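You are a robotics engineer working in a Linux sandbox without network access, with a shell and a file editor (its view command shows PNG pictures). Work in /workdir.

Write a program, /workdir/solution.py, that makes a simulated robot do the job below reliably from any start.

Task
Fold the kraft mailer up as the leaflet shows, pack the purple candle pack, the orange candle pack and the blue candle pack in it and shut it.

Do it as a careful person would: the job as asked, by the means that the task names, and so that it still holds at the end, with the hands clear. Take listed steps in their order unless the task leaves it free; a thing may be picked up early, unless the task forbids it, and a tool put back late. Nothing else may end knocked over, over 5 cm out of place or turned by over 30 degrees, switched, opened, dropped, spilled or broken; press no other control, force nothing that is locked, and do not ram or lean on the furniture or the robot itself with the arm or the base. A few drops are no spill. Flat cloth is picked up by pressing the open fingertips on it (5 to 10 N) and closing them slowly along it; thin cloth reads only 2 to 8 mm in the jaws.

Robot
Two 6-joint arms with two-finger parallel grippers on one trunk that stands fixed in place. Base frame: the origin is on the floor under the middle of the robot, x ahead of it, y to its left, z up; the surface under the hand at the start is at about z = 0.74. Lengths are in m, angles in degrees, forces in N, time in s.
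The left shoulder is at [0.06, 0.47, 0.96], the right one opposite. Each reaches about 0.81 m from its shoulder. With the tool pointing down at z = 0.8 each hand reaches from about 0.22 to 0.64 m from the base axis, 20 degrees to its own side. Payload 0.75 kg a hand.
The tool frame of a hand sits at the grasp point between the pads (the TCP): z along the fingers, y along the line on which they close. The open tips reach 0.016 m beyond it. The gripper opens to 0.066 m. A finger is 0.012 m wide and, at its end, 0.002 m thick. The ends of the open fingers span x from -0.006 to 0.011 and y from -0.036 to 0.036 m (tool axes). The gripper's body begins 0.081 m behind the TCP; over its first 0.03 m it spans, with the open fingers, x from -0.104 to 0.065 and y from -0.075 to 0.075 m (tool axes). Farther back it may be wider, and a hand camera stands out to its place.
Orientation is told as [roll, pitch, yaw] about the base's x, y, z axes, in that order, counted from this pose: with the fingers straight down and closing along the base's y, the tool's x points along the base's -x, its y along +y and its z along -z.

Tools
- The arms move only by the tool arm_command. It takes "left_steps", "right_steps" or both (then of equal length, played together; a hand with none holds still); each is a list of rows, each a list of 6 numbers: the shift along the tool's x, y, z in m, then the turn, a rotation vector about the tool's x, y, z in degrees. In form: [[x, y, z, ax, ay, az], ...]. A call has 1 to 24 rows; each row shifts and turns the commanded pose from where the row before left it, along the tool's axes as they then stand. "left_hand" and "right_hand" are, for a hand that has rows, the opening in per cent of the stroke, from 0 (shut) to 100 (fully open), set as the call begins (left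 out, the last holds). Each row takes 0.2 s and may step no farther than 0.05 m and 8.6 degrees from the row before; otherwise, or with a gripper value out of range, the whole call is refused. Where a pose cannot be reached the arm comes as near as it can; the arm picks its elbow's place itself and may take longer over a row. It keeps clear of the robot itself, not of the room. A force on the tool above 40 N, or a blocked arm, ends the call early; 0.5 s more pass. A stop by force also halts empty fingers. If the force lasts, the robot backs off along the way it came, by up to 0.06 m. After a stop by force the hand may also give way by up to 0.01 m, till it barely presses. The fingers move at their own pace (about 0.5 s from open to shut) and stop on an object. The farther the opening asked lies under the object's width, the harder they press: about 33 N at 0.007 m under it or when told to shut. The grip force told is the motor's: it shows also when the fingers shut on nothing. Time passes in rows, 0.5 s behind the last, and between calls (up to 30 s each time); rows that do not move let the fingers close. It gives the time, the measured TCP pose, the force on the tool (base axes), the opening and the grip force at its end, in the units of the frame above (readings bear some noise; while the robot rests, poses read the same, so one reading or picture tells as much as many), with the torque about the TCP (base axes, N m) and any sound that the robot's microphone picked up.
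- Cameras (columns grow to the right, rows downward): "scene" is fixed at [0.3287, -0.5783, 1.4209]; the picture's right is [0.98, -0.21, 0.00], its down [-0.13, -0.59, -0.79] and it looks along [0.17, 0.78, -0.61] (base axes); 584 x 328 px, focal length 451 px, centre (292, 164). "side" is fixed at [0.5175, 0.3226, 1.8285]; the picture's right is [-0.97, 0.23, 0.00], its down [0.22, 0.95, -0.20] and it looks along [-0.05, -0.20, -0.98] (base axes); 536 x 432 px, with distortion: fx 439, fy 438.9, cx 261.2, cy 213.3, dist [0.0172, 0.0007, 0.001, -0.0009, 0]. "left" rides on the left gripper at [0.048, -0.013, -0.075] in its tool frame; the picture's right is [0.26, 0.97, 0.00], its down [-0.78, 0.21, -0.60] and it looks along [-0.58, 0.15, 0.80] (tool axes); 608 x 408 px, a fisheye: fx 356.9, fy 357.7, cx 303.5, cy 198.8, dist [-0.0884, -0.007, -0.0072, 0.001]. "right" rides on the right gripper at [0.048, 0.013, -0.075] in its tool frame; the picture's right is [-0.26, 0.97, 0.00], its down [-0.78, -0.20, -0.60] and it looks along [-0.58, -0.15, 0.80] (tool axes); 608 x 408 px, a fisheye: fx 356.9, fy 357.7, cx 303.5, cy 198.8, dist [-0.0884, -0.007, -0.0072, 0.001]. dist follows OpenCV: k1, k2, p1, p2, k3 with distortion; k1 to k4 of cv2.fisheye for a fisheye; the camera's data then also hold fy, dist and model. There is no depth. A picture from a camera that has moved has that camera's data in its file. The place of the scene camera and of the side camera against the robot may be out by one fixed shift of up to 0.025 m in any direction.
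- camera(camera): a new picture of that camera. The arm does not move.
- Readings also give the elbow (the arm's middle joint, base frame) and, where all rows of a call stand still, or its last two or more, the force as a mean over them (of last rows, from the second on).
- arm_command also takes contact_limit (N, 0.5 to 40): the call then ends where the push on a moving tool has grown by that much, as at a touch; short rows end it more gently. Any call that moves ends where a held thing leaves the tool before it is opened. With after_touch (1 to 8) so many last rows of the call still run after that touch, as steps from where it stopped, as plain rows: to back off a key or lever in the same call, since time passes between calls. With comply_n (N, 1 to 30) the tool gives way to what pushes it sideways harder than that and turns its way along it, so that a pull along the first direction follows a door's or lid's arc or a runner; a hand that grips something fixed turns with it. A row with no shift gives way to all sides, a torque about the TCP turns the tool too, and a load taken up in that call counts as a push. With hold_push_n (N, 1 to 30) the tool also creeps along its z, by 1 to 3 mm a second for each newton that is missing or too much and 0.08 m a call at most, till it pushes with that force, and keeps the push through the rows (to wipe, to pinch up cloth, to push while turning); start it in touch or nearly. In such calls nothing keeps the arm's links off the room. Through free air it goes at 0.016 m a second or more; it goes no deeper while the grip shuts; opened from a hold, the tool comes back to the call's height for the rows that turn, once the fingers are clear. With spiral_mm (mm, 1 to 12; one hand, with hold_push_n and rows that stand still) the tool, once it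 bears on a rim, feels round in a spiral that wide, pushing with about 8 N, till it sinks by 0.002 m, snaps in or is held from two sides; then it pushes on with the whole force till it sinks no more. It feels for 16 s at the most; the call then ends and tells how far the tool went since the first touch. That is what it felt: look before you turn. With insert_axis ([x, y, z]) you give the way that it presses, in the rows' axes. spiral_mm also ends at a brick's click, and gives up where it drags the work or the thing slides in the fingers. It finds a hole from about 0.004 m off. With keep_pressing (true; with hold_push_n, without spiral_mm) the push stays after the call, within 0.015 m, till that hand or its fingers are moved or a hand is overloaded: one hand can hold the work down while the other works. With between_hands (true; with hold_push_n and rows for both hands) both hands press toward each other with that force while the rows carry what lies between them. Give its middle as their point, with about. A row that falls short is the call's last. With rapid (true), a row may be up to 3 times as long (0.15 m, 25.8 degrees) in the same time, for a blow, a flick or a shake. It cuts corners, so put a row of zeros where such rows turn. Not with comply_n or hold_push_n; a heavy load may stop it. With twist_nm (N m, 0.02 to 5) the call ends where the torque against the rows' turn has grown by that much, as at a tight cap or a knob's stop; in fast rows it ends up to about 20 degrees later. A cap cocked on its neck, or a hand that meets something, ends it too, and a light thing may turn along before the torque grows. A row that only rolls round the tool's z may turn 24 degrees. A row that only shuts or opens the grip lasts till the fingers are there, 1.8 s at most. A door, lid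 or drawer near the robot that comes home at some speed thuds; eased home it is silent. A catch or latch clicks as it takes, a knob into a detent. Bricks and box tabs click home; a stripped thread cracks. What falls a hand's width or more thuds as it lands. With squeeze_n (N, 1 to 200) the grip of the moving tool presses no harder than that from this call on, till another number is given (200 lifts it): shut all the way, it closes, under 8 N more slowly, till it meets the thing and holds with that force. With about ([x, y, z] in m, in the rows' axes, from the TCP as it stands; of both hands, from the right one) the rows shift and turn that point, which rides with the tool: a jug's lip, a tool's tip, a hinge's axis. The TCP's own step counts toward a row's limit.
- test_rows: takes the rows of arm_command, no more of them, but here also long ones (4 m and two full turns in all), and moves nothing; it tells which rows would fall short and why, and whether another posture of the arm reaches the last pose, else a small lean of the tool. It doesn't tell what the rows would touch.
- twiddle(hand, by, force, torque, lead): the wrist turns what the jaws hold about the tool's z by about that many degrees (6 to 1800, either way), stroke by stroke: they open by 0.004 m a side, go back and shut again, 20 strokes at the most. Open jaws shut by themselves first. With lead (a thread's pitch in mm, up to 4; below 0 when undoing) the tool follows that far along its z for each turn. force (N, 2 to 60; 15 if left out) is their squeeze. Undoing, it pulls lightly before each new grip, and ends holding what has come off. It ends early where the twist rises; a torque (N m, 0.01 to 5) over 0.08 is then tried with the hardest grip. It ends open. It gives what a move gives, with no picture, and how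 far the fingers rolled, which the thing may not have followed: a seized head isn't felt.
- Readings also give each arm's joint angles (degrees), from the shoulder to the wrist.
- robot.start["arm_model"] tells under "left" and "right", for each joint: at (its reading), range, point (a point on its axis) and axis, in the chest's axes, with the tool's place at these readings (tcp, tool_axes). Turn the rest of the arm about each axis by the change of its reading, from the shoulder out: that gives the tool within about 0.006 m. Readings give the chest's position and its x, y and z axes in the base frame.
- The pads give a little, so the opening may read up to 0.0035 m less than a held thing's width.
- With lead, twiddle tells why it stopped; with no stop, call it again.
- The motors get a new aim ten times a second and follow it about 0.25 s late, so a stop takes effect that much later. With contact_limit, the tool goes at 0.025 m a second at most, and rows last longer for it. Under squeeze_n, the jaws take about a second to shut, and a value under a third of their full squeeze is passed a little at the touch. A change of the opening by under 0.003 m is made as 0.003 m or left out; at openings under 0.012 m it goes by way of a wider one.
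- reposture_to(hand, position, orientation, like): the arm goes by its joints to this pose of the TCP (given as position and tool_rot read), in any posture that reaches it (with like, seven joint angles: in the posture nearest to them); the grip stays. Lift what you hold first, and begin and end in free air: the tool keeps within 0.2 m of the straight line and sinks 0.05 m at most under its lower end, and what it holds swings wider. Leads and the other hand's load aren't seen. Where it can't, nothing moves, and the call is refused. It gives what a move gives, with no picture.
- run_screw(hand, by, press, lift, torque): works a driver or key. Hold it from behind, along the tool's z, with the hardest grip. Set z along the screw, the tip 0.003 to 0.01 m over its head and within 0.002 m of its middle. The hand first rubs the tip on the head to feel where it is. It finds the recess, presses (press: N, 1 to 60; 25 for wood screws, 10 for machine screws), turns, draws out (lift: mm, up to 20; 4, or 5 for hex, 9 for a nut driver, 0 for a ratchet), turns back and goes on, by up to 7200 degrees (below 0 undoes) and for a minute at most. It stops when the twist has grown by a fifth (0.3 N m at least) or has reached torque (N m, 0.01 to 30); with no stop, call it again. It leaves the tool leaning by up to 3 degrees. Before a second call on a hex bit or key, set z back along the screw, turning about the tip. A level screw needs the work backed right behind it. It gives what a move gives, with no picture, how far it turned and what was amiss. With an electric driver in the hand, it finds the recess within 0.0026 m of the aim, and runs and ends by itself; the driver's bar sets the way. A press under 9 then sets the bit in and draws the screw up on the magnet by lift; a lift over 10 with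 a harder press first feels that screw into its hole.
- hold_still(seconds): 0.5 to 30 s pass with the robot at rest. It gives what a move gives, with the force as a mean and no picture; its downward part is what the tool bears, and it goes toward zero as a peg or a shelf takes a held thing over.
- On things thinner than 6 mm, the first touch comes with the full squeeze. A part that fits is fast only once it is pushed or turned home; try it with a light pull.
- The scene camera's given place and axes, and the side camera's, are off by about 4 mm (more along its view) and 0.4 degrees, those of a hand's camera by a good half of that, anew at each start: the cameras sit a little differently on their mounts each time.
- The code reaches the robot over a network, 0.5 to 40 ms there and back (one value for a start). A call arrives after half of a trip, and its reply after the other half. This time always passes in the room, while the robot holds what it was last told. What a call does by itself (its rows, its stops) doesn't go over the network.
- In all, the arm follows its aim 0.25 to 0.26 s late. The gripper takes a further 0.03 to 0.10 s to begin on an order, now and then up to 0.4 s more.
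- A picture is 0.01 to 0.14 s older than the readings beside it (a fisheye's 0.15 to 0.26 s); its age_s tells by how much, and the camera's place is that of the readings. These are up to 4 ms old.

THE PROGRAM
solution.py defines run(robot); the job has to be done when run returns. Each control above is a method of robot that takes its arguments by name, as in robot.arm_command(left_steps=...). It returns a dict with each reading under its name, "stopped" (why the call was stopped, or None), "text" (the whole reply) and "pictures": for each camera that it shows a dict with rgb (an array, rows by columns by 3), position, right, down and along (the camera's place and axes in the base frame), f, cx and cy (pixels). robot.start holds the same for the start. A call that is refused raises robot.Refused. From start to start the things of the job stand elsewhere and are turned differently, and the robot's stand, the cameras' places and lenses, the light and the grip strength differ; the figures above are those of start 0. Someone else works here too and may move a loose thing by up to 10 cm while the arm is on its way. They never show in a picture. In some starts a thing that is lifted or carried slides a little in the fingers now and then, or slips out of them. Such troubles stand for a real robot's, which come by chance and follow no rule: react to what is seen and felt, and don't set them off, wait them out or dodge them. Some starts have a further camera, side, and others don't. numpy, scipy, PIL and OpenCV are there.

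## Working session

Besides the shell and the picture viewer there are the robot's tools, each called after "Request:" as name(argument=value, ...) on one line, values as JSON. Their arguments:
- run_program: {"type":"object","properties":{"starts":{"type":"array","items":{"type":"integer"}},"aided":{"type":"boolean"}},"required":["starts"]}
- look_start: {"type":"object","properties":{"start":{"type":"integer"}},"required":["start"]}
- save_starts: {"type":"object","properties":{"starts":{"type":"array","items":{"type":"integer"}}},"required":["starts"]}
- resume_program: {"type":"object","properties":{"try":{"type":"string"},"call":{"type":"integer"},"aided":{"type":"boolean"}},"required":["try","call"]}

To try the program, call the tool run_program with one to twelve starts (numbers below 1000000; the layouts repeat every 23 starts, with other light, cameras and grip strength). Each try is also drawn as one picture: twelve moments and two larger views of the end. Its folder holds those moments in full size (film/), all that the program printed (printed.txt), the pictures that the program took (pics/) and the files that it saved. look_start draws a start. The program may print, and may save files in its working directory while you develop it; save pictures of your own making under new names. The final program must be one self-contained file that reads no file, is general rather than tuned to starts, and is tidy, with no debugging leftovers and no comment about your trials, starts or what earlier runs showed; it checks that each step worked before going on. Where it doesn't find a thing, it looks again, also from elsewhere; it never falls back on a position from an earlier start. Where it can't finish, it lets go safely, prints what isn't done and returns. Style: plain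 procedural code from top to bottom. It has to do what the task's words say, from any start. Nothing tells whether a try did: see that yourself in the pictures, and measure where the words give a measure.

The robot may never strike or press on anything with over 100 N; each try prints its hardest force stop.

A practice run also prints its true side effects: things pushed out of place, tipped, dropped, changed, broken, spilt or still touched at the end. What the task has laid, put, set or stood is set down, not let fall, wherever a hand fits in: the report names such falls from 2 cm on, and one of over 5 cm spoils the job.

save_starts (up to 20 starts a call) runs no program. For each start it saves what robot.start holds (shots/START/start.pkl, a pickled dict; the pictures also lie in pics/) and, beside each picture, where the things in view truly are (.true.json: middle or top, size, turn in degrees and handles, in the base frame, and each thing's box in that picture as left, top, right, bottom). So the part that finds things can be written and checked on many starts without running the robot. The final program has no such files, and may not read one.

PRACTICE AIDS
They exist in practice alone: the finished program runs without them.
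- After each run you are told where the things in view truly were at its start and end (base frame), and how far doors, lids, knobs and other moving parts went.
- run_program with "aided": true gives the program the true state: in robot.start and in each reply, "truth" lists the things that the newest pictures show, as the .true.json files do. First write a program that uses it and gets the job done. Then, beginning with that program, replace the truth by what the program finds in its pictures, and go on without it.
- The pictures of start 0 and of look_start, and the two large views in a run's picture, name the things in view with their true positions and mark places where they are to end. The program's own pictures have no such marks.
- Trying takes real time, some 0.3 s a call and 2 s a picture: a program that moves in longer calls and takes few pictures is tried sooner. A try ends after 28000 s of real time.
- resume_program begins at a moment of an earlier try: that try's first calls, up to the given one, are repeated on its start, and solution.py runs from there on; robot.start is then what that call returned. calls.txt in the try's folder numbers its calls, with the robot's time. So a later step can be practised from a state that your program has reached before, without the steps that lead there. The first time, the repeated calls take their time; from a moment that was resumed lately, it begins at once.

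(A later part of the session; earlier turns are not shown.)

```bash
cd /workdir && cat src/e_lid.py src/g_main.py
```

```text
# ---------------------------------------------------------------- the lid

def twist_flap(flap, bend, options):
    """Slides the fingers over a flap of the lid from its free edge and turns it about its fold."""
    now = job.folds[flap]
    hinge, outward = PANELS[flap][1:3]

    def plan(along_fold, slant, side):
        place = hinge + 11 * outward + along_fold * (Y if flap == WING else X)
        grasp = aim(place, spin(Z, -slant if flap == WING else slant) @ -outward, side * Z)

        def at(angle, gap, back=0):
            pose = backed(panel_frame(flap, {**job.folds, flap: angle}) @ grasp, back)
            return stage(pose, gap, folds={flap: angle}, touch=() if back > 50 else (flap, "lid"))

        left_at = rest_of(bend) + 4
        return ([at(now, 36, 75), at(now, 36)] + [at(angle, 8) for angle in np.linspace(now, bend + 8, 6)]
                + [at(angle, 8) for angle in np.linspace(bend, left_at, 3)] + [at(left_at, 36, 75)])

    stages = choose("left", options, plan)
    play("left", stages[1:2], 12)
    play("left", stages[2:8], 12)
    wait(4)
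    say("twisted", "left")
    play("left", stages[8:], 15)
    job.folds[flap] = rest_of(bend)


def pinch_wing(bend=166):
    """Sweeps the wing round with one finger and pinches it against the lid, so that it springs back to just over square."""
    now = job.folds[WING]

    def plan(slant, side):
        def at(x, height, gap, angle):
            along = (cos(slant), -sin(slant), 0)
            pose = aim((x - WING_HINGE, 180, height - gap / 2), along, side * Z)
            return stage(panel_frame("lid", job.folds) @ pose, gap, folds={WING: max(angle, now)}, touch=(WING, "lid"))

        def sweeping(angle, radius=42):
            return at(-radius * cos(angle) - 2 * sin(angle), radius * sin(angle), 58, angle)

        near = sweeping(now - 20)
        pinched = CARD + 30 * np.tan(np.radians(180 - bend))
        return ([stage(backed(near.pose, 45), 58), near] + [sweeping(angle) for angle in np.linspace(now - 10, 90, 5)]
                + [at(30, 41, 58, 126), at(30, 41, 44, 126), at(30, pinched - CARD / 2, pinched, bend), at(30, 41, 50, 126), at(-45, 45, 50, 95)])

    stages = choose("left", product((15, 25, 35), (1, -1)), plan)
    play("left", stages[1:8], 12)
    play("left", stages[8:9], 12)
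    play("left", stages[9:10], 4)
    wait(4)
    say("pinched", "left")
    play("left", stages[10:11], 4)
    play("left", stages[11:], 12)
    job.folds[WING] = 96


def stop_front():
    """Sets the right fingertips against the front wall, so that the mailer cannot slide away from under the lid."""
    def plan(x, tilt, toward, roll):
        spot = fingertip((x, 2 - WALL_HINGE, 32), tilt, toward, roll, -Y)
        near = shift(y=-16) @ spot
        return [stage(backed(near, 45)), stage(near)] + [stage(spot, folds=folds, touch=("front",)) for folds in ({}, {"lid": 60, "tuck": 110})]

    stages = choose("right", product((0, 20), (50, 44, 56), (-35, -45), (270, 0)), plan)
    job.pinned, arms["right"].clamping = True, False
    play("right", stages[1:2], 12)
    play("right", stages[2:3], 4)
    say("stop", "right")


def shut_lid(tucked=116):
    """Folds the tuck flap in with one finger and the lid down with the other till the flap is inside, and presses the lid home."""
    lid, now = job.folds["lid"], job.folds["tuck"]

    def plan(x, lean, side):
        def at(lid, tuck, on_tuck, on_lid=58, gap=None, finger=0, tilt=None, push=0):
            folds = {**job.folds, "lid": lid, "tuck": tuck}
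            behind = apply(panel_frame("lid", folds), (x, TUCK_HINGE - on_lid, -CARD / 2))
            ahead = apply(panel_frame("tuck", folds), (x, TUCK_HINGE + on_tuck, -CARD / 2))
            across = unit(ahead - behind) if tilt is None else np.array([0, -cos(tilt), sin(tilt)])
            gap = np.linalg.norm(ahead - behind) if gap is None else gap
            middle = ((behind + ahead) / 2, ahead - across * gap / 2, behind + across * gap / 2)[finger]
            pose = aim(middle, spin(across, lean) @ np.cross(across, -X), side * across)
            return stage(pose, gap, (0, 0, -push), {"lid": lid, "tuck": max(tuck, now)}, ("lid", "tuck"))

        def sweeping(angle, tuck, tilt, push):
            angle = max(angle, min(lid, 110 - 0.6 * tuck))
            clear_of_lid = 180 - job.folds["back"] - angle - np.degrees(np.arcsin((44 * sin(tuck) + 2) / OPEN))
            closing = angle > lid + 5
            return at(angle, tuck, 44, gap=OPEN, finger=1, tilt=min(tilt, clear_of_lid + 8 * closing), push=push * closing)

        sweep = [sweeping(*step) for step in ((0, now - 15, 42, 0), (6, now + 10, 42, 2), (14, max(80, now + 15), 40, 4), (20, 100, 36, 5), (24, tucked, 30, 5))]
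        carry = [at(max(sweep[-1].folds["lid"], angle), tuck, on_tuck, push=6) for angle, tuck, on_tuck in (
            (26, tucked, 44), (34, tucked, 42), (42, tucked, 40), (50, tucked, 38), (58, tucked, 36), (64, tucked - 3, 35), (68, 106, 33))]
        home = [at(angle, 100, 0, on_lid, OPEN, -1, tilt, 6)
                for angle, on_lid, tilt in ((70, 56, -8), (74, 54, 12), (82, 48, 16), (90, 44, 12))]
        return [stage(backed(sweep[0].pose, 45), OPEN)] + sweep + carry + home

    stages = choose("left", product((-30,), (35, 45, 25), (1, -1)), plan)
    play("left", stages[1:4], 8)
    play("left", stages[4:6], 6)
    allfolds("swept")
    play("left", stages[6:9], 6)
    allfolds("carried 42")
    play("left", stages[9:12], 6)
    allfolds("carried 64")
    play("left", stages[12:], 6)
    press("left", 15)
    allfolds("home")
    if pose_of("left")[2, 3] - goal_of("left")[2, 3] > 5:
        press("left", 26)
        allfolds("harder")
    withdraw("left", 60, 15)
    job.folds.update({"lid": 90, "tuck": 90})
    unpin()


# ---------------------------------------------------------------- the job

def let_go():
    """Opens the fingers that are at the card and draws them back."""
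    job.pinned = False
    for hand, arm in arms.items():
        arm.push = np.zeros(3)
        reposture(hand, joints(hand))
        if arm.load is None and room_around(hand, arm.goal, gap_of(hand), surroundings()) < 12:
            grip(hand, max(gap_of(hand), 24))
            way = trace(hand, arm.goal, [backed(shift(z=6) @ goal_of(hand), 60)], 12)
            drive(hand, way or [])


def achieve(step, done, work, doubts, tries=3):
    """Repeats a piece of work, and a look at the folds that it may change, till it is seen to be done."""
    for attempt in range(tries):
        if done():
            return
        try:
            work(attempt)
        except Trouble as trouble:
            print(f"Trouble with {step}: {trouble}.")
            let_go()
        look(doubts)
    if not done():
        raise Trouble(f"{step} did not work")


def blank_in_reach():
    """Whether the left hand can take the blank by its ear, even if it slips a little while the ear is lifted."""
    off, slip = job.box[:3, 3] - (415, 240, TABLE), turn(Z, 2.5 * (job.folds[EAR] < 15), job.box[:3, 3])
    way = [slip @ pose for pose in way_to_pinch(EAR, 22)]
    return off[0] < 35 and -45 < off[1] < 60 and best_posture("left", way + front_swing())[0] > 2.5


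def slide_blank(attempt):
    askew, by = yaw_of(job.box) + 110, np.array([415, 240, TABLE]) - job.box[:3, 3]
    if abs(askew) > 9:
        by[1] = np.sign(by[1]) * max(abs(by[1]), min(90, 6 * abs(askew)))
    turned = apply(job.box @ turn(Z, -np.clip(askew, -12, 12)), mailer_points(job.folds))
    while by[1] < 90 and (np.abs(apply(invert(job.rack), turned + by)[:, :2]) < (52, 92)).all(1).any():
        by[1] += 10
    if abs(askew) > 9 and -40 < by[1] < 40:
        by[1] = 80
    drag_blank(by * min(1.8, 190 / np.linalg.norm(by)), askew)


def lift_flap(flap, attempt):
    hinge, y, aside = (EAR_HINGE, -78, -30) if flap == EAR else (WING_HINGE, 184, 102)
    pin((125, y), (125, aside))
    raise_edge(-hinge, -149, y, 11 + 2 * attempt, 62 + 4 * attempt)
    job.folds[flap] = 24
    unpin()


def start_front_wall(attempt):
    achieve("placing the blank", blank_in_reach, slide_blank, {}, 14)
    if attempt or job.folds[EAR] < 15:
        job.folds[EAR] = min(job.folds[EAR], 14)
        achieve("lifting an ear", lambda: job.folds[EAR] > 15, lambda attempt: lift_flap(EAR, attempt), {EAR: (0, 50)})
    swing_front_wall()


def start_back_wall(attempt):
    job.folds[WING] = min(job.folds[WING], 14)
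    achieve("lifting a wing", lambda: job.folds[WING] > 15, lambda attempt: lift_flap(WING, attempt), {WING: (0, 50)})
    swing_back_wall()


def crease_back_wall(attempt):
    if not job.pinned:
        pin((168, 0), (140, 0))
    crease_wall("back", product((-82,), (55, 52, 58), (35,), (135, 142, 130), (0, 180)))


def crease_front_wall(attempt):
    pin((140, 0), (120, 0), force=30)
    crease_wall("front", product((50,), (21, 15), (32, 27), (-100, -112, -88), (270,)))


def fold_walls():
    ears = {end: {f"{side} {end} ear": (-30, 30) for side in SIDES} for end in ENDS}
    achieve("raising the front wall", lambda: job.folds["front"] > 35, start_front_wall, {"front": (0, 80), EAR: (0, 50)})
    mark("front")
    achieve("raising the back wall", lambda: job.folds["back"] > 55, start_back_wall, {"back": (0, 100), "lid": (-15, 15), WING: (-25, 50)})
    mark("back")
    achieve("creasing the back wall", lambda: job.folds["back"] > 87, crease_back_wall, {"back": (60, 110), **ears["back"]})
    achieve("creasing the front wall", lambda: job.folds["front"] > 80, crease_front_wall, {"front": (40, 110), **ears["front"]})
    unpin()
    mark("walls")


def hold_mailer():
    if job.pinned:
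        return
    if job.folds["right inner"] > 70:
        clamp_front()
    else:
        pin((80, 0), (92, 0))


def nudge_wall(end):
    hold_mailer()
    right_wall(end)


def tuck_ear(end):
    hold_mailer()
    (sweep_back_ear if end == "back" else pinch_front_ear)()


def side_rolled():
    return job.clicks >= 2 or job.folds["left inner"] > 75


def close_side(attempt):
    if not (job.pinned and arms["right"].clamping):
        unpin()
        clamp_front((50, 60, 40))
    if not side_rolled():
        roll_side()
    press_side(18 + 2 * attempt)
    job.pressed = True


def fold_side():
    for end in ("back", "front"):
        ear = f"left {end} ear"
        achieve(f"folding in a {end} ear", lambda: job.folds[ear] > 80, lambda attempt: tuck_ear(end), {end: (65, 100), ear: (-20, 120)})
        achieve(f"righting the {end} wall", lambda: job.folds[end] > 84, lambda attempt: nudge_wall(end), {end: (65, 100), ear: (70, 120)})
    mark("ears")
    job.clicks, job.pressed = 0, False
    achieve("rolling a side over", lambda: side_rolled() and job.pressed, close_side, dict.fromkeys(ROLL, (0, 100)))
    job.folds.update(zip(ROLL, (90, 92, 88)))
    mark("side")


def bend_wing(attempt):
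    hold_mailer()
    if job.folds[WING] < 25:
        twist_flap(WING, 70, product((172,), (15, 25, 35), (1, -1)))
    pinch_wing(166 + 3 * attempt)


def fold_wing():
    achieve("folding a wing", lambda: job.folds[WING] > 88, bend_wing, {WING: (0, 120), "lid": (-15, 20)})
    mark("wing")


def bend_tuck(attempt):
    hold_mailer()
    twist_flap("tuck", 92 + 6 * attempt, product((-55, -10), (35, 45, 25), (1, -1)))


def turn_mailer(places):
    unpin()
    handed = np.linalg.det(job.box)
    achieve("turning the mailer round", lambda: np.linalg.det(job.box) * handed < 0, lambda attempt: turn_round(*places), {})
    mark("turned")


def place_mailer(place):
    achieve("placing the mailer", lambda: steps_between(job.box, place, 8, 4) < 1, lambda attempt: carry_mailer([place]), {})
    mark("placed")


def pack_one(attempt):
    while arms["right"].load is None:
        if not job.slots:
            raise Trouble("no pack is left in the rack")
        find_rack()
        take_pack(job.slots[0])
        job.slots.pop(0)
    lay_pack(job.packed)
    snap("right", "laid")
    true_packs("right")


def pack_mailer():
    job.slots, job.packed = list(SLOTS), 0
    for layer in range(len(SLOTS)):
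        achieve("packing a candle pack", lambda: job.packed > layer, pack_one, {})
    mark("packed")


def close_lid(attempt):
    unpin()
    stop_front()
    shut_lid()


def do_job():
    calibrate()
    find_rack()
    mark("calibrated")
    look()
    fold_walls()
    fold_side()
    turn_mailer(TURN_AWAY)
    fold_side()
    fold_wing()
    turn_mailer(TURN_BACK)
    place_mailer(station(*PACK_PLACE))
    pack_mailer()
    place_mailer(station(*SHUT_PLACE))
    fold_wing()
    achieve("folding the tuck flap", lambda: job.folds["tuck"] > 40, bend_tuck, {"tuck": (0, 70), "lid": (-15, 20)})
    mark("tuck")
    achieve("shutting the lid", lambda: job.folds["lid"] > 85, close_lid, {"lid": (0, 95), "tuck": (30, 100)})
```

```bash
cd /workdir && cat src/d_fold.py
```

```text
# ---------------------------------------------------------------- working on the card
# The left hand works while the right one pins the mailer down.  A piece of work is a list of stages in the
# mailer's frame.  Once the mailer is turned round, that frame is mirrored, so the side worked on is always "left".

EAR, WING = "left front ear", "left wing"
FRONT_PLACE = (412, 238, -107), (403, 252, -107)
WING_PLACE = (346, 235, -102), (346, 245, -102)
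BACK_PLACE = (398, 240, -94), (378, 258, -98)
PACK_PLACE = (376, 112, -88), (368, 150, -84)
SHUT_PLACE = (405, 160, -94), (405, 175, -94)
WALL_OF = {EAR: "front", WING: "back"}
ROLL = ("left outer", "left top", "left inner")


def in_room(pose, box=None):
    pose = (job.box if box is None else box) @ pose
    return pose @ np.diag([1, np.sign(np.linalg.det(pose)), 1, 1])


def stage(pose, gap=0, push=(0, 0, 0), folds=None, touch=()):
    """A hand's pose, its opening and push (N), the folds at that time, and the panels that its tips may touch."""
    return SimpleNamespace(pose=pose, gap=gap, push=np.array(push, float), folds={**job.folds, **(folds or {})}, touch=touch)


def clearance(at):
    """How far the hand stays from the table, the card and the rack at a stage."""
    room = min(hand_clearance(at.pose, at.gap, mailer_points(at.folds, at.touch)), hand_corners(at.pose, at.gap, 40)[:, 2].min() + 4,
               hand_clearance(in_room(at.pose), at.gap, job.obstacles) - 6)
    for name in at.touch:
        room = min(room, hand_clearance(at.pose, at.gap, apply(panel_frame(name, at.folds), SAMPLES[name]), 30) + 6)
    return room


def best_option(hand, options, plan, least):
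    """The stages of the option that leaves the hand and the arm most room, and the posture to begin them in."""
    best, chosen = least, None
    for option in options:
        stages = plan(*option)
        room = 8
        for at in stages:
            room = room if room <= best else min(room, clearance(at))
        if room > best:
            play_room, q, _ = best_posture(hand, [in_room(at.pose) for at in stages], (False,))
            note_option(option, room, play_room)
            if q is not None and min(room, play_room) > best:
                best, chosen = min(room, play_room), (stages, q)
    if chosen is None:
        raise Trouble(f"the {hand} hand finds no room to work")
    return chosen


def still_there():
    """Looks at the mailer once more when a hand has arrived, and tells whether it is still about where it was."""
    before = job.box
    if not locate_mailer(take_views(cameras_on_mailer()), {}) and not job.pinned:
        raise Trouble("the mailer is not where it was")
    return steps_between(before, job.box, 10, 4) < 1


def choose(hand, options, plan, least=-5):
    """Takes the hand to the first stage of the best option.  Returns its stages."""
    options = list(options)
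    for _ in range(3):
        stages, q = best_option(hand, options, plan, least)
        travel(hand, q, stages[0].gap)
        if still_there():
            break
    return stages


def play(hand, stages, pace=15.0, squeeze=FULL_SQUEEZE):
    for gap, group in groupby(stages, lambda at: at.gap):
        group = list(group)
        move(hand, [in_room(at.pose) for at in group], pace, gap, squeeze, [job.box[:3, :3] @ at.push for at in group])


def fingertip(place, tilt, toward, roll, normal=None):
    """Shut fingers that lean by tilt toward an azimuth.  At roll 0 they close in the plane in which they lean,
    at 270 the camera is underneath.  With a normal, they touch a face at place."""
    pose = aim(place, leaning(tilt, toward), spin(Z, toward) @ (-cos(tilt), 0, sin(tilt))) @ turn(Z, roll)
    if normal is not None:
        pose[:3, 3] += normal * (np.abs(normal @ pose[:3, :2]) @ (5, 2))
    return pose


def backed(pose, distance):
    return pose @ shift(z=-distance)


def withdraw(hand, distance=50, up=0):
    """Draws the hand back along the fingers, or more upward where the arm can't follow."""
    for share in (1, 0.7, 0.4, 0):
        raised = shift(z=up) @ goal_of(hand)
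        poses = [raised, shift(z=0.6 * distance * (1 - share)) @ backed(raised, share * distance)]
        path = trace(hand, arms[hand].goal, poses)
        if path and min(joint_room(q) for q in path) > -3:
            break
    move(hand, poses)


def rest_of(bend):
    """Where a fold springs back to after it was held at an angle."""
    return 0.63 * (bend - 10)


def unpin():
    if job.pinned:
        job.pinned = False
        if arms["right"].clamping:
            press("right", 0)
            grip("right", 30)
        withdraw("right", 60, 12)


def pin(*spots, force=27):
    """Presses the mailer on the table with the right fingertips, at the spot where they have most room."""
    unpin()
    lying = [name for name in PANELS if panel_frame(name, job.folds)[2, 2] > 0.98]

    def plan(place, tilt, toward):
        way = job.box[:3, :3].T @ (cos(toward), sin(toward), 0)
        spot = fingertip((*place, CARD), tilt, np.degrees(np.arctan2(way[1], way[0])), 270, Z)
        return [stage(pose, touch=lying) for pose in (backed(shift(z=12) @ spot, 40), shift(z=12) @ spot, shift(z=-1) @ spot)]

    stages = choose("right", product(spots, (44, 36, 51), (-113, -100, -126, -140, -155, -87)), plan)
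    job.pinned, arms["right"].clamping = True, False
    play("right", stages[1:], 12)
    press("right", force)
    say("pin", "right")


def clamp_front(places=(20, 30), force=28):
    """Holds the mailer down by its front wall with the right hand, from over the finished side."""
    def plan(x, tilt):
        spot = fingertip((x, -WALL_HINGE - 1.5, 44 + max(0, x - 40) / 4), tilt, 0, 270)
        return [stage(pose, 30) for pose in (backed(shift(z=40) @ spot, 20), shift(z=40) @ spot, spot)]

    stages = choose("right", product(places, (50, 44, 56, 38)), plan)
    job.pinned = arms["right"].clamping = True
    play("right", stages[1:], 12)
    if grip("right", 0) < 0.8:
        raise Trouble("the fingers missed the front wall")
    reposture("right", joints("right"))
    press("right", force)
    say("clamp", "right")


def brace(force):
    """Lets the right hand lean against a push that the left one is about to give."""
    arm = arms["right"]
    drive("right", [arm.goal] * 3, pushes=np.linspace(arm.push, arm.push * Z - force * job.box[:3, 0], 4)[1:])


def drag_blank(by, askew):
    """Slides the flat blank under the fingertips.  It follows about half of the way, and turns if pulled off its middle."""
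    middle, aside = apply(job.box, (0, 58, CARD - 1)), np.cross(Z, unit(by))
    for lever, ahead, share in ((140, -0.25, 1), (110, -0.25, 1), (110, 0, 0.8), (80, -0.3, 0.7), (40, 0.2, 0.5), (0, -0.25, 0.5)):
        start = aim(middle + lever * np.clip(askew / 12, -1, 1) * aside + ahead * by, -Z, aside)
        end = frame(share * by) @ start
        if best_posture("left", [shift(z=30) @ start, start, end])[0] > 0 and np.linalg.norm(end[:2, 3] - SHOULDER["left"][:2]) < 570:
            break
    roll = reach("left", [shift(z=30) @ start, start, end], 30)
    if not still_there():
        return
    move("left", [start @ roll], 10)
    press("left", 12)
    move("left", [end @ roll], 35, pushes=[arms["left"].push])
    withdraw("left", 50, 12)
    job.box = frame(0.5 * share * by) @ job.box


def raise_edge(hinge_x, edge_x, y, push=11, top=62):
    """Lifts a flap off the table: one open fingertip pushes on its edge and carries it round its fold."""
    hinge, gap = np.array([hinge_x, y, 0.0]), 28
    to_pin = apply(invert(job.box), pose_of("right")[:3, 3]) - (edge_x, y, 0)
    slant = to_pin[1] / to_pin[0]

    def ray(angle):
        return np.array([-cos(angle), 0, sin(angle)])

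    def at(radius, angle, z=0, force=(0, 0, 0), turned=None):
        tilt = 14 - 0.7 * (angle if turned is None else turned)
        along, up = np.array([sin(tilt), 0, -cos(tilt)]), np.array([cos(tilt), 0, sin(tilt)])
        force = force + force[0] * slant * Y
        return stage(aim(hinge + radius * ray(angle) + z * Z + up * gap / 2, along, up) @ roll, gap, force)

    def fingertip_at():
        return min((apply(invert(job.box) @ pose_of("left"), side * gap / 2 * Y) - hinge for side in (1, -1)), key=lambda tip: tip[0])

    radius, roll = hinge_x - edge_x, np.eye(4)
    outline = [at(radius + 8, 0, 35), at(radius + 8, 0), at(radius, top / 2), at(radius, top), at(radius + 20, 20, 40)]
    roll = reach("left", [in_room(step.pose) for step in outline], gap)
    if not still_there():
        raise Trouble("the blank has moved")
    play("left", [at(radius + 8, 0, 8)], 12)
    settle("left")
    play("left", [at(radius + 8, 0, -1)], 5)
    press("left", 6)
    brace(4)
    down = arms["left"].push[2]
    play("left", [at(radius + r, 0, -1, ((push - 1.2 * down) * share, 0, down))
                  for r, share in zip(np.linspace(6, -4, 6), (0.4, 0.6, 0.8, 1, 1, 1))]
         + [at(radius - 4, 0, -1, (push - 1.2 * down * share, 0, down * share)) for share in (0.75, 0.5, 0.25, 0)])
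    say("in", "left")
    radius = -fingertip_at()[0] - 1
    play("left", [at(radius, angle, 0, -push * ray(angle)) for angle in [0, 1, 2, 4, 7, 10, *np.linspace(14, top, 9)]])
    say("arc", "left")
    lag = np.clip(top - np.degrees(np.arctan2(fingertip_at()[2], -fingertip_at()[0])), 0, 16)
    play("left", [at(radius, top + part * lag, 0, -push * ray(top), top) for part in (0.5, 1)])
    say("arc", "left")
    wait(2)
    play("left", [at(radius + r, top * part, 0, -push * share * ray(top * part))
                  for r, part, share in ((0, 0.85, 1), (0, 0.7, 0.8), (0, 0.55, 0.6), (2, 0.5, 0.3), (8, 0.45, 0), (14, 0.45, 0))]
         + [at(radius + 20, 20, 40)])
    brace(0)


# where the fingers pinch a raised flap, in the flap's own frame
PINCHES = {WING: aim((-132, 172, 0), (sin(78), -cos(78), 0), Z), EAR: aim((-131, -87, 0), (sin(68), cos(68), 0), Z)}


def pinch_pose(flap, wall, angle, box=None):
    return in_room(panel_frame(flap, {WALL_OF[flap]: wall, flap: angle}) @ PINCHES[flap], box)


def way_to_pinch(flap, angle):
    """The poses by which the fingers slide onto a flap that stands at an angle, and lift it further."""
    entry = pinch_pose(flap, 0, angle)
    entry = turn(job.box[:3, 1], 39 - angle, entry[:3, 3]) @ entry
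    return [backed(entry, 32), entry, pinch_pose(flap, 0, 52)]


def take_flap(flap, later):
    """Pinches a raised flap, and takes the blank by it to the first of the later poses."""
    roll = reach("left", way_to_pinch(flap, job.folds[flap]) + later, 28)
    if not still_there():
        raise Trouble("the blank has moved")
    way = way_to_pinch(flap, job.folds[flap])
    move("left", [way[1] @ roll], 12)
    say("entered", "left")
    if grip("left", 0) < 0.8:
        raise Trouble(f"the fingers missed the {flap}")
    move("left", [way[2] @ roll, later[0] @ roll], 20)
    job.folds[flap] = 52


def swing_flap(flap, steps, pace):
    """Takes the pinched flap and its wall through pairs of angles."""
    grasp, poses = invert(job.box @ panel_frame(flap, job.folds)) @ goal_of("left"), []
    for job.folds[WALL_OF[flap]], job.folds[flap] in steps:
        poses.append(job.box @ panel_frame(flap, job.folds) @ grasp)
    move("left", poses, pace)


FRONT_SWING = ((0, 52), (25, 52), (52, 45), (75, 30), (95, 15), (75, 30), (52, 27))
BACK_SWING = ((0, 52), (15, 50), (30, 45), (50, 35), (70, 20), (95, 8), (112, 0), (128, -8), (144, -18))


def front_swing():
    return ([pinch_pose(EAR, wall, ear, station(*FRONT_PLACE)) for wall, ear in FRONT_SWING]
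            + [pinch_pose(EAR, *FRONT_SWING[-1], station(*WING_PLACE))])


def swing_front_wall():
    """Takes the blank to its place by the raised ear, swings the front wall up, and takes the blank on."""
    take_flap(EAR, front_swing())
    job.box = station(*FRONT_PLACE)
    pin((140, 0))
    swing_flap(EAR, FRONT_SWING[1:5], 15)
    wait(5)
    snap("scene", "swung")
    swing_flap(EAR, FRONT_SWING[5:], 15)
    unpin()
    move("left", [station(*WING_PLACE) @ invert(job.box) @ goal_of("left")], 20)
    job.box = station(*WING_PLACE)
    grip("left", 24)
    withdraw("left", 45)


def swing_back_wall():
    """Takes the blank to its place by the raised wing and swings the back wall over, with the lid in line."""
    take_flap(WING, [pinch_pose(WING, wall, wing, station(*BACK_PLACE)) for wall, wing in BACK_SWING])
    job.box = station(*BACK_PLACE)
    pin((168, 0), (140, 0))
    swing_flap(WING, BACK_SWING[1:], 20)
    wait(9)
    snap("scene", "swung")
    swing_flap(WING, ((128, -12), (112, -4), (98, 10), (86, 10), (78, 0)), 20)
    grip("left", 30)
    withdraw("left")


def wall_face(end, angle, x, height):
    """A place on the outer face of the front or back wall, and the face's normal."""
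    pose = panel_frame(end, {end: angle})
    return apply(pose, (x, ENDS[end] * (WALL_HINGE + height), -CARD / 2)), -pose[:3, 2]


def crease_wall(end, options, force=19, bend=146):
    """Pushes a wall far over and holds it down, so that it springs back to upright."""
    e, now = ENDS[end], job.folds[end]

    def plan(x, first_tilt, last_tilt, toward, roll):
        def at(angle, strain, away=0):
            place, normal = wall_face(end, angle, x, 55)
            push = -0.11 * strain * normal - e * Y * np.interp(angle, (50, 80), (4, 0)) * (not away) - Z * strain / 25
            if angle < 65 and end == "front":
                place, normal = wall_face(end, angle, x, 65)[0] + (0, 5, -9), -Y
            pose = fingertip(place + e * away * Y, np.interp(angle, (now, bend), (first_tilt, last_tilt)), toward, roll, normal)
            return stage(pose, 0, push, {end: now if away else angle}, () if away else (end,))

        near = at(now, 0, 14)
        down = [at(angle, angle - max(now, rest_of(angle))) for angle in np.linspace(now, bend, 16)]
        up = [at(angle, max(0, angle - 88)) for angle in np.linspace(bend, 84, 9)]
        return [stage(backed(near.pose, 40)), near] + down + up + [stage(at(84, 0, 14).pose, folds={end: 84})]

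    stages = choose("left", options, plan, -11)
    play("left", stages[1:18], 10)
    press("left", force)
    say("creased", "left")
    wait(9)
    snap("scene", "held")
    play("left", stages[17:], 10)
    withdraw("left", 60)
    job.folds.update({end: 88, f"left {end} ear": -6, f"right {end} ear": -10})


def ear_face(end, angle, radius, height):
    """A place on the outer face of an ear, and the face's normal."""
    pose = panel_frame(f"left {end} ear", {**job.folds, f"left {end} ear": angle})
    return apply(pose, (-EAR_HINGE - radius, ENDS[end] * (WALL_HINGE + height), -CARD / 2)), -pose[:3, 2]


def sweep_back_ear(bend=172):
    """Sweeps the ear into the mailer from behind and holds it there, so that it springs back to square."""
    name = "left back ear"
    now = job.folds[name]

    def plan(tilt, toward):
        def at(angle, strain=0):
            place, normal = ear_face("back", angle, 35, 17)
            pose = fingertip(place, tilt, np.interp(angle, (40, bend), (185, toward)), 270, normal)
            return stage(pose, 0, -0.05 * strain * normal, {name: max(angle, now)}, (name,))

        near = shift(y=14) @ at(now - 10).pose
        inward = [at(angle, max(0, angle - max(now, rest_of(angle)))) for angle in np.linspace(now - 10, bend, 15)]
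        outward = [at(angle, max(0, angle - rest_of(bend))) for angle in np.linspace(bend, rest_of(bend) - 14, 7)]
        return [stage(backed(near, 45)), stage(backed(near, 20)), stage(near)] + inward + outward

    stages = choose("left", product((50, 46, 54), (212, 204, 196)), plan, -12)
    play("left", stages[1:18])
    say("ear", "left")
    wait(7)
    snap("left", "held")
    play("left", stages[18:])
    withdraw("left")
    job.folds.update({name: 90, "back": job.folds["back"] - 10})


def pinch_front_ear():
    """Sweeps the ear in with one finger and pinches it against its wall, which the other finger keeps upright."""
    now = job.folds[EAR]

    def plan(tilt, toward, side):
        def at(place, gap, finger, angle):
            pose = aim(place, leaning(tilt, toward), side * Y) @ shift(y=-side * finger * gap / 2)
            return stage(pose, gap, folds={EAR: max(angle, now)}, touch=(EAR, "front"))

        def sweeping(angle):
            place, normal = ear_face("front", angle, np.interp(angle, (50, 90), (40, 30)), np.interp(angle, (60, 122), (16, 30)))
            return at(place + normal * np.interp(angle, (0, 90, 150), (8, 8, 3)), 54, 1, angle)

        def holding(wall, gap, angle):
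            return at(wall_face("front", wall, -70, np.interp(gap, (7, 44), (38, 48)))[0], gap, -1, angle)

        near = shift(y=-8) @ sweeping(now - 10).pose
        return ([stage(backed(near, 45), 54), stage(near, 54)] + [sweeping(angle) for angle in np.linspace(now - 10, 122, 10)]
                + [at(holding(88, 7, 178).pose[:3, 3], gap, 0, angle) for gap, angle in ((54, 132), (7, 178))]
                + [holding(wall, 44, 95) for wall in (80, 95, 84)])

    stages = choose("left", product((12, 6, 20), (225, 270, 180), (1, -1)), plan)
    play("left", stages[1:14])
    wait(3)
    say("ear", "left")
    snap("left", "held")
    play("left", stages[14:], 5)
    withdraw("left")
    job.folds.update({EAR: 95, "front": 88})


def right_wall(end, to=95):
    """Pushes a wall that has sagged outward back to upright."""
    now = job.folds[end]

    def plan(x, tilt, toward, roll):
        def at(angle, push=0):
            place, normal = wall_face(end, angle, x, 48)
            return stage(fingertip(place, tilt, toward, roll, normal), 0, -push * normal, {end: max(angle, now)}, (end,))

        return [stage(backed(at(now - 14).pose, 45)), at(now - 14), at(to, 1), at(now - 10)]

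    options = {"back": product((-80,), (52, 58), (146, 136, 156), (270, 90)),
               "front": product((-30,), (24, 14, 34), (-125, -110, -140), (270,))}
    stages = choose("left", options[end], plan)
    play("left", stages[1:2])
    play("left", stages[2:3], 5)
    say("nudge", "left")
    snap("scene", "nudged")
    play("left", stages[3:], 8)
    withdraw("left")
    job.folds[end] = 88


def side_pose(tip, tilt, gap, finger, lean):
    """The hand over the side, tilted outward and leaning away from the lid, with its inner (1) or outer (-1) tip at a place."""
    along, up = np.array([sin(tilt), 0, -cos(tilt)]), np.array([cos(tilt), 0, sin(tilt)])
    pose = aim(np.array(tip) - finger * up * gap / 2, along, -up)
    return turn(X, lean + tilt / 11, pose[:3, 3]) @ pose


def roll_side(radius=28):
    """Gets under the side while the right hand tips the mailer up.  Stands the side up, rolls it over the ears by
    a push close to its top, straddles it and squeezes it shut.  A side that has sprung back is taken up where it is."""
    outer, top = job.folds["left outer"], job.folds["left top"]

    def plan(y, lean, roll):
        def at(x, z, tilt, gap, finger, folds, push=(0, 0, 0), dy=0):
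            pose = side_pose((x, y + dy, z), tilt, gap, finger, lean) @ turn(Z, roll)
            return stage(pose, gap, push, dict(zip(ROLL, folds)), ROLL)

        under = [at(x, z, 48, 0, 1, (17, 0, 0)) for x, z in ((-258, 40), (-256, 9), (-224, 9))]
        up = [at(x, z, tilt, gap, 1, (max(angle, outer), 0, 0)) for x, z, tilt, gap, angle in (
            (-219, 16, 48, 0, 19), (-207, 42, 48, 0, 31), (-186, 70, 48, 0, 45), (-160, 89, 50, 0, 60),
            (-133, 70 + radius, 54, 30, 75), (-107, 66.5 + radius, 54, 56, 90)) if angle > outer - 28]
        over = [at(-OUTER_HINGE + radius * sin(angle), 66.5 + radius * cos(angle), 54, 56, 1, (90, angle, 0),
                   (force * cos(angle), 0, -force * sin(angle))) for angle, force in ((10, 3), (25, 6), (45, 6), (70, 6), (95, 6))]
        astride = [at(x, z, tilt, gap, -1, (90, 92, inner), (0, 0, -force), dy) for x, dy, z, tilt, gap, inner, force in (
            (-105, 0, 24, 42, 48, 20, 8), (-105, 0, 24, 30, 42, 40, 6), (-105, 2, 22, 18, 38, 50, 2), (-105, 4, 21, 6, 36, 55, 0),
            (-105.5, 6, 21, -6, 36, 60, 0), (-110, 8, 21, -12, 36, 60, 0), (-103, 8, 26, -12, 0, 60, 0))]
        home = [at(-100, z, 0, 0, 0, (90, 80, 100), (0, 0, -force), 8) for z, force in ((21, 6), (16, 14))]
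        if top > 25:
            lead = [at(x, z, 54, OPEN, -1, (angle, top, job.folds["left inner"])) for x, z, angle in (
                (-185, 45, outer), (-150, 30, outer), (-122, 30, max(outer, 62)), (-106, 28, 88))]
        elif outer > 25:
            lead = [stage(backed(up[0].pose, 40))] + up + over
        else:
            lead = under + up + over
        return lead + astride + home

    stages = choose("left", [(-22, 18, 0), (-22, 14, 0), (-14, 6, 180), (-14, 12, 180)], plan, -16)
    lead, astride, home = stages[1:-9], stages[-9:-2], stages[-2:]
    if max(outer, top) <= 25:
        play("left", lead[:1], 10)
        press("right", 0)
        held = goal_of("right")
        move("right", [job.box @ turn(Y, 4, OUTER_HINGE * X) @ turn(X, -14, WALL_HINGE * Y) @ invert(job.box) @ held], 8)
        play("left", lead[1:3], 8)
        move("right", [held], 8)
        press("right", 28)
        lead = lead[3:]
    play("left", lead[:-5], 12)
    brace(4)
    play("left", lead[-5:], 5)
    say("over", "left", 1 if abs(wrap(yaw_of(stages[0].pose))) < 90 else -1)
    snap("scene", "over")
    if np.linalg.norm(pose_of("left")[:3, 3] - goal_of("left")[:3, 3]) > 17:
        raise Trouble("the side does not roll over")
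    play("left", astride[:2], 5)
    brace(0)
    play("left", astride[2:-1], 12)
    play("left", astride[-1:], 4)
    wait(1)
    say("shut", "left")
    snap("left", "shut")
    grip("left", 0, 9)
    reposture("left", joints("left"))
    play("left", home, 5, 9)
    say("dragged", "left")
    snap("left", "dragged")
    grip("left", 30)
    withdraw("left", 80)
    job.folds.update(dict.fromkeys((*ROLL, "left front ear", "left back ear"), 90))


def press_side(force=18):
    """Presses the top of the side down with the flank of the fingers, so that its tabs click into their slots."""
    def plan(y, tilt, toward):
        def at(z):
            return stage(fingertip((-95.5, y, z), tilt, toward, 270) @ shift(x=-10.6, z=20), touch=ROLL)

        return [stage(backed(at(90).pose, 30)), at(90), at(76), at(69)]

    stages = choose("left", product((-16, -8), (44, 50), (200, 190, 180)), plan)
    play("left", stages[1:3], 10)
    play("left", stages[3:], 3)
    press("left", force)
    say("pressed", "left")
    play("left", stages[2::-1], 10)
    job.folds.update(dict.fromkeys(ENDS, 88))


def carry_mailer(places):
    """Slides the mailer through some places by its finished side."""
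    watch("right", [places[-1][:3, 3] + (x, -370, 280) for x in (-40, 20)], places[-1][:3, 3])
    for lean, roll in ((6, 180), (12, 180), (16, 0)):
        grasp = side_pose((-100, -16, 40), 0, 0, 0, lean) @ turn(Z, roll)
        poses = [in_room(backed(grasp, 60))] + [in_room(grasp, box) for box in [job.box] + places]
        if best_posture("left", poses, (False,))[0] > 0:
            break
    reach("left", poses, 34, (False,))
    if not still_there():
        raise Trouble("the mailer has moved")
    move("left", [in_room(grasp)], 15)
    if grip("left", 0) < 4:
        raise Trouble("the fingers missed the side")
    say("carrying", "left")
    move("left", poses[2:], 22)
    job.box = places[-1]
    grip("left", 34)
    withdraw("left", 60)


def turn_round(*places):
    """Turns the mailer by half a turn through some places, and mirrors its frame."""
    mirror = np.diag([np.sign(np.linalg.det(job.box)), 1, 1, 1])
    carry_mailer([on_table(*place) @ mirror for place in places])
    job.box = job.box @ np.diag([-1, 1, 1, 1])
    job.folds = {name: job.folds[name.replace("left", "right") if "left" in name else name.replace("right", "left")] for name in PANELS}


TURN_AWAY = ((390, 290, -85), (400, 295, -60), (415, 295, -30), (425, 280, 0), (420, 245, 30), (405, 200, 58), (385, 165, 85))
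TURN_BACK = ((400, 190, 110), (410, 210, 145), (420, 215, 180), (420, 210, 215), (410, 195, 240), (400, 180, 265))
```

```bash
cd /workdir && cat src/f_pack.py src/c_tune.py
```

```text
# ---------------------------------------------------------------- packing
# A pack's frame has the origin in its middle, y across its thickness, and z up as it stands in the rack.

PACK = np.array([80.0, 17, 75])
PACK_POINTS = np.array(list(product(np.linspace(-0.5, 0.5, 12), (-0.5, 0.5), np.linspace(-0.5, 0.5, 12)))) * PACK
PACK_GRASP = aim((-8, 0, 15), (sin(16), 0, -cos(16)), -Y)
PACK_SQUEEZE = 14
PACK_FEET = (-46, -34, -34)


def leaning_pack(layer, tilt):
    """A pack that stands on its edge on the packs below it, tilted toward where it is to lie."""
    upright = frame((0, 0, PACK[2] / 2), spin(Z, 90))
    return shift(PACK_FEET[layer], 8, CARD + PACK[1] * layer) @ turn(Y, tilt) @ shift(x=-PACK[1] / 2) @ upright


def way_to_lay(layer, tilt):
    """The stages by which a pack is stood in the mailer, let down on one finger, and left."""
    down = leaning_pack(layer, tilt) @ PACK_GRASP
    over = shift(0, -12, 78 - 17 * layer) @ leaning_pack(layer, tilt + 8) @ PACK_GRASP
    away = shift(14, 0, -4) @ down
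    return [stage(over, PACK[1]), stage(shift(y=8) @ over, PACK[1]), stage(shift(z=12) @ down, PACK[1]), stage(down, PACK[1], (0, 0, -3)),
            stage(down, 60), stage(away, 60), stage(shift(0, 0, 25) @ away, 60), stage(shift(0, 6, -20) @ over, 60)]


def take_pack(slot):
    """Lifts the pack out of a slot of the rack.  Tells whether there was one."""
    mailer = apply(job.box, mailer_points(job.folds))
    for _ in range(3):
        pack = job.rack @ shift(0, slot, 47)
        ways = [[shift(z=60) @ grasp, grasp, shift(z=70) @ grasp] for grasp in (pack @ PACK_GRASP, pack @ HALF_TURN @ PACK_GRASP)]
        way = max(ways, key=lambda poses: min(best_posture("right", poses, (False,))[0], *(hand_clearance(pose, 44, mailer) for pose in poses)))
        note_option("pack", min(hand_clearance(pose, 44, mailer) for pose in way), best_posture("right", way, (False,))[0])
        reach("right", way, 44, (False,))
        if rack_still_there():
            break
        find_rack()
    move("right", way[1:2], 12)
    settle("right")
    found = grip("right", 0, PACK_SQUEEZE) > PACK[1] / 2
    say("gripped", "right")
    reposture("right", joints("right"))
    move("right", way[2:], 12)
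    say("lifted", "right")
    if found:
        arms["right"].load = apply(invert(PACK_GRASP), PACK_POINTS)
        check_hold()
    return found


def check_hold():
    if gap_of("right") < PACK[1] / 2:
        arms["right"].load = None
        raise Trouble("a pack has slipped out of the fingers")


def lay_pack(layer):
    stages = choose("right", product((layer,), (36, 32, 28)), way_to_lay)
    check_hold()
    snap("right", "over")
    move("right", [in_room(at.pose) for at in stages[1:3]], 12)
    move("right", [in_room(stages[3].pose)], 4, pushes=[stages[3].push])
    say("stood", "right")
    snap("right", "stood")
    check_hold()
    arms["right"].load = None
    job.packed += 1
    for gap in (26, 36, 48, 60):
        grip("right", gap)
    snap("right", "opened")
    play("right", stages[5:6], 4)
    play("right", stages[6:], 12)


# ---------------------------------------------------------------- calibrating
# The flat blank is the pattern by which the joints' offsets and the cameras' true places are found.

FINGER_CORNERS = np.array([[6.3, 34.1, 0], [6.3, -34.1, 0]])
FLAT = dict.fromkeys(PANELS, 0.0)


def fixed_cameras():
    return [name for name in job.mounts if name not in HANDS]


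def looking(eye, target, roll):
    """The hand's pose that has its camera at eye, and the target in the clear part of the picture."""
    return aim(eye, np.subtract(target, eye), Y) @ turn(Z, roll) @ turn(Y, 24) @ shift(-46, 0, 93)


def view_postures(hand, eyes, target, rolls=range(0, 360, 45)):
    """The postures in which the hand sees a target from one of some places."""
    points = surroundings()
    return [q for eye, roll in product(eyes, rolls) for q in postures(hand, looking(eye, target, roll))
            if joint_room(q) > 12 and room_around(hand, q, OPEN, points) > 25]


def match_blank(view, pose, span):
    """Finds the blank in one picture, whose camera may be far from where it is thought to be.  Returns its pose, or None."""
    blank = SimpleNamespace(model=MAILER, pose=pose, folds=FLAT)
    search(blank, [view], span, range(0, 360, 6) if span > 100 else range(-12, 13, 3), 14, pose[:3, 3] + 5000 * Z)
    fit(blank, [view], {"pose": (15, 15, 5)}, (16, 10, 6, 4, 3), np.repeat([10, 3 if view.name in HANDS else 0.4], 3))
    count, share = agreement(blank, [view])
    view.slip[:] = 0
    return blank.pose if count > 90 and share > 0.7 else None


def find_blank():
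    """Looks for the blank with every camera, and from other places if none sees it."""
    for eye in (None, (330, 330, 1080), (330, 60, 1080), (480, 200, 1080)):
        if eye is not None:
            for q in view_postures("left", [eye], (430, 180, TABLE))[:1]:
                travel("left", q, OPEN)
        for name in ("left", *fixed_cameras()):
            pose = match_blank(take_views([name])[0], on_table(400, 90, 0), 250)
            if pose is not None:
                return pose
    raise Trouble("the blank is not to be seen")


def seat_camera(views):
    """Shifts a hand's camera on its mount till the open fingertips are where its pictures show them."""
    view = views[0]
    light = cv2.resize(np.exp(np.percentile([each.light for each in views], 75, axis=0)), None, fx=3, fy=3)
    found = []
    for corner in FINGER_CORNERS:
        pixel, beyond = project(view.picture, apply(invert(view.given), [corner, corner + (1, -0.009 * corner[1], 0.3)]))
        origin = (3 * pixel).astype(int) - 75
        patch = light[origin[1]:origin[1] + 150, origin[0]:origin[0] + 150]
        dark = np.argwhere(patch < np.percentile(patch, (3, 70)).mean())[:, ::-1]
        found.append((origin + dark[np.argmax(dark @ (beyond - pixel))] - 1) / 3)

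    def misses(motion):
        return np.r_[(project(view.picture, apply(invert(view.given), FINGER_CORNERS) - motion) - found).ravel(), motion / 4]

    job.mounts[view.name][:3] = least_squares(misses, np.zeros(3)).x


def tour(hand, count):
    """Pictures of the blank from postures that differ as much as can be."""
    side = 1 if hand == "left" else -1
    middle = apply(job.box, (0, 50, 0))
    eyes = [(x, middle[1] + side * y, z) for x, y, z in product((290, 400, 510), (-70, 70, 200), (980, 1050))]
    choices = np.array(view_postures(hand, eyes, middle))
    novelty, views = 1000 - np.abs(choices - arms[hand].goal).max(1), []
    for stop in range(2 * count):
        q = choices[novelty.argmax()]
        novelty = np.minimum(novelty, np.linalg.norm((choices - q) * (4, 3, 3, 0.6, 1, 0.4), axis=1))
        try:
            travel(hand, q, OPEN)
        except Trouble:
            continue
        cameras = [hand] + fixed_cameras() * (stop % 4 == 0)
        views += [view for view in take_views(cameras) if match_blank(view, job.box, 56) is not None]
        if sum(view.name == hand for view in views) == count:
            break
    park(hand)
    return views


def solve_calibration(views):
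    """Finds the joints' offsets, the cameras' places and the blank's pose that agree with all the pictures."""
    blank = SimpleNamespace(model=MAILER, pose=job.box, folds=FLAT)
    spread = {"pose": np.array([30, 30, 8.0]), **{("mount", name): np.repeat([15, 0.5], 3) for name in fixed_cameras()}}
    for hand in HANDS:
        seat_camera([view for view in views if view.name == hand])
        spread["arm", hand], spread["mount", hand] = np.array([1.5, 1, 1, 3, 2.5, 2.5]), np.array([0.6, 0.6, 1, 0.25, 0.25, 0.25])
    spread.update({("slip", index): STEADY for index in range(len(views))})
    moved = {}
    for tolerance in (40, 15, 5, 2, 1, 1):
        improve(blank, views, spread, moved, tolerance)
    job.box = blank.pose
    return max(np.abs(view.slip / STEADY).max() for view in views)


def calibrate():
    """Calibrates from a tour of each hand, and starts again if the blank was moved meanwhile."""
    for hand in HANDS:
        reposture(hand, arms[hand].goal)
    for _ in range(3):
        job.box = find_blank()
        park("right")
        views = tour("left", 8) + tour("right", 8)
        views += [view for view in take_views(fixed_cameras()) if match_blank(view, job.box, 56) is not None]
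        if min(sum(view.name == hand for view in views) for hand in HANDS) >= 5 and solve_calibration(views) < 3:
            job.mounts = {name: mount for name, mount in job.mounts.items() if any(view.name == name for view in views)}
            for hand in HANDS:
                restart(hand)
                reposture(hand, arms[hand].goal)
            return
        for values in (*job.mounts.values(), *(arm.offset for arm in arms.values())):
            values[:] = 0
    raise Trouble("the arms and cameras cannot be calibrated")


# ---------------------------------------------------------------- keeping track of things

# places for the cameras of hands that only watch, from the middle of the mailer
VANTAGES = {"left": ((-20, 200, 290), (-70, 90, 320), (50, 130, 320)), "right": ((-40, -270, 280), (-70, -200, 320), (30, -330, 260))}
RACK_POINTS = np.array([(x, y, 9.5) for x, y in product(range(-60, 61, 10), range(-100, 101, 10))]
                       + list(product(range(-44, 45, 11), range(-72, 73, 16), (35, 60, 87))))
SLOTS = (-64, 0, 64)


def watch(hand, eyes, target):
    """Takes a hand to the first of some places from which it can see a target."""
    for eye in eyes:
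        for q in sorted(view_postures(hand, [eye], target), key=lambda q: np.abs(q - arms[hand].goal).max() + 60 * (q[4] * arms[hand].goal[4] < 0)):
            if np.abs(q - arms[hand].goal).max() < 3:
                return
            try:
                return travel(hand, q, OPEN)
            except Trouble:
                continue
    raise Trouble(f"the {hand} hand finds no place to look from")


def park(hand, choice=0):
    """Takes a hand out of the way, to where it sees the mailer."""
    watch(hand, job.box[:3, 3] + np.roll(VANTAGES[hand], -choice, 0), job.box[:3, 3] + 40 * Z)


def locate_mailer(views, doubts, span=120):
    """Updates the mailer's pose and the folds in doubt, each within its range of angles.  Tells whether the pictures fit."""
    loose = {name: 2.5 for name, angle in job.folds.items() if angle}
    stayed, moved = (SimpleNamespace(model=MAILER, pose=job.box, folds=dict(job.folds)) for _ in range(2))
    search(moved, views, span, range(-30, 31, 5), 10)
    scores = []
    for shape in (stayed, moved):
        fit(shape, views, {"pose": (10, 10, 4)}, (12, 8, 5))
        scores.append(agreement(shape, views)[0])
    mailer = moved if scores[1] > 1.1 * scores[0] + 10 else stayed
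    for fold, (low, high) in doubts.items():
        scan(mailer, views, fold, low, high)
    fit(mailer, views, {"pose": (5, 5, 2), **loose, **dict.fromkeys(doubts, 6)}, (6, 4, 3))
    count, share = agreement(mailer, views)
    if count < 50 or share < 0.65:
        return False
    job.box = mailer.pose
    job.folds.update({fold: mailer.folds[fold] for fold in doubts})
    return True


def cameras_on_mailer():
    return fixed_cameras() + ["left"] + ["right"] * (not job.pinned and arms["right"].load is None)


def look(doubts={}):
    """Finds the mailer's pose and the folds in doubt, from more than one place if need be."""
    views = []
    for choice in range(3):
        park("left", choice)
        if not job.pinned:
            park("right", choice)
        views += take_views(cameras_on_mailer())
        if locate_mailer(views, doubts, 120 + 60 * choice):
            return
    raise Trouble("the mailer does not look as it should")


def blot_mailer(view):
    """Takes the mailer out of a picture."""
    for name in PANELS:
        pose = invert(camera_pose(view)) @ job.box @ panel_frame(name, job.folds)
        hull = cv2.convexHull(project(view.picture, apply(pose, SAMPLES[name])).astype(np.int32))
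        cv2.fillConvexPoly(view.brown, hull, np.nan)
        cv2.polylines(view.brown, [hull], True, np.nan, 5)


def locate_rack(views, pose, span):
    rack = SimpleNamespace(model=RACK, pose=pose, folds={})
    for view in views:
        blot_mailer(view)
    search(rack, views, span, range(-90, 90, 5), 7, pose[:3, 3] + 5000 * Z)
    fit(rack, views, {"pose": (15, 15, 5)}, (10, 6, 4, 3))
    return rack


def find_rack():
    """Looks for the rack from afar, and then from straight above, where no pack hides its edges."""
    for x, y in ((380, -190), (330, -330), (470, -80)):
        watch("right", [(x - 40, y - 30, 1080), (x - 70, y - 60, 1050)], (x, y, TABLE))
        rack = locate_rack(take_views(fixed_cameras() + ["right"]), on_table(x, y, 0), 230)
        middle = rack.pose[:3, 3]
        watch("right", [middle + (0, 0, 300), middle + (-25, -25, 290), middle + (-60, -60, 290)], middle)
        views = take_views(["right"])
        rack = locate_rack(views, rack.pose, 110)
        count, share = agreement(rack, views)
        if count > 70 and share > 0.8:
            job.rack, job.obstacles = rack.pose, apply(rack.pose, RACK_POINTS)
            return views[0]
    raise Trouble("the rack is not to be seen")


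def rack_still_there():
    """Looks at the rack once more when the right hand has arrived over it."""
    views = take_views(fixed_cameras() + ["right"])
    rack = SimpleNamespace(model=RACK, pose=job.rack, folds={})
    for view in views:
        blot_mailer(view)
    fit(rack, views, {"pose": (5, 5, 2)}, (6, 4, 3))
    return agreement(rack, views)[1] > 0.6 and steps_between(rack.pose, job.rack, 6, 4) < 1


def station(usual, clear):
    """The place at which to work: the usual one (x, y, yaw), or one toward the other if the rack is in the way."""
    rack, points = cKDTree(job.obstacles[:, :2]), mailer_points(job.folds)
    places = [on_table(*place) for place in np.linspace(usual, clear, 4)]
    return max(places, key=lambda place: min(12, rack.query(apply(place, points[points[:, 2] < 90])[:, :2])[0].min()))
```

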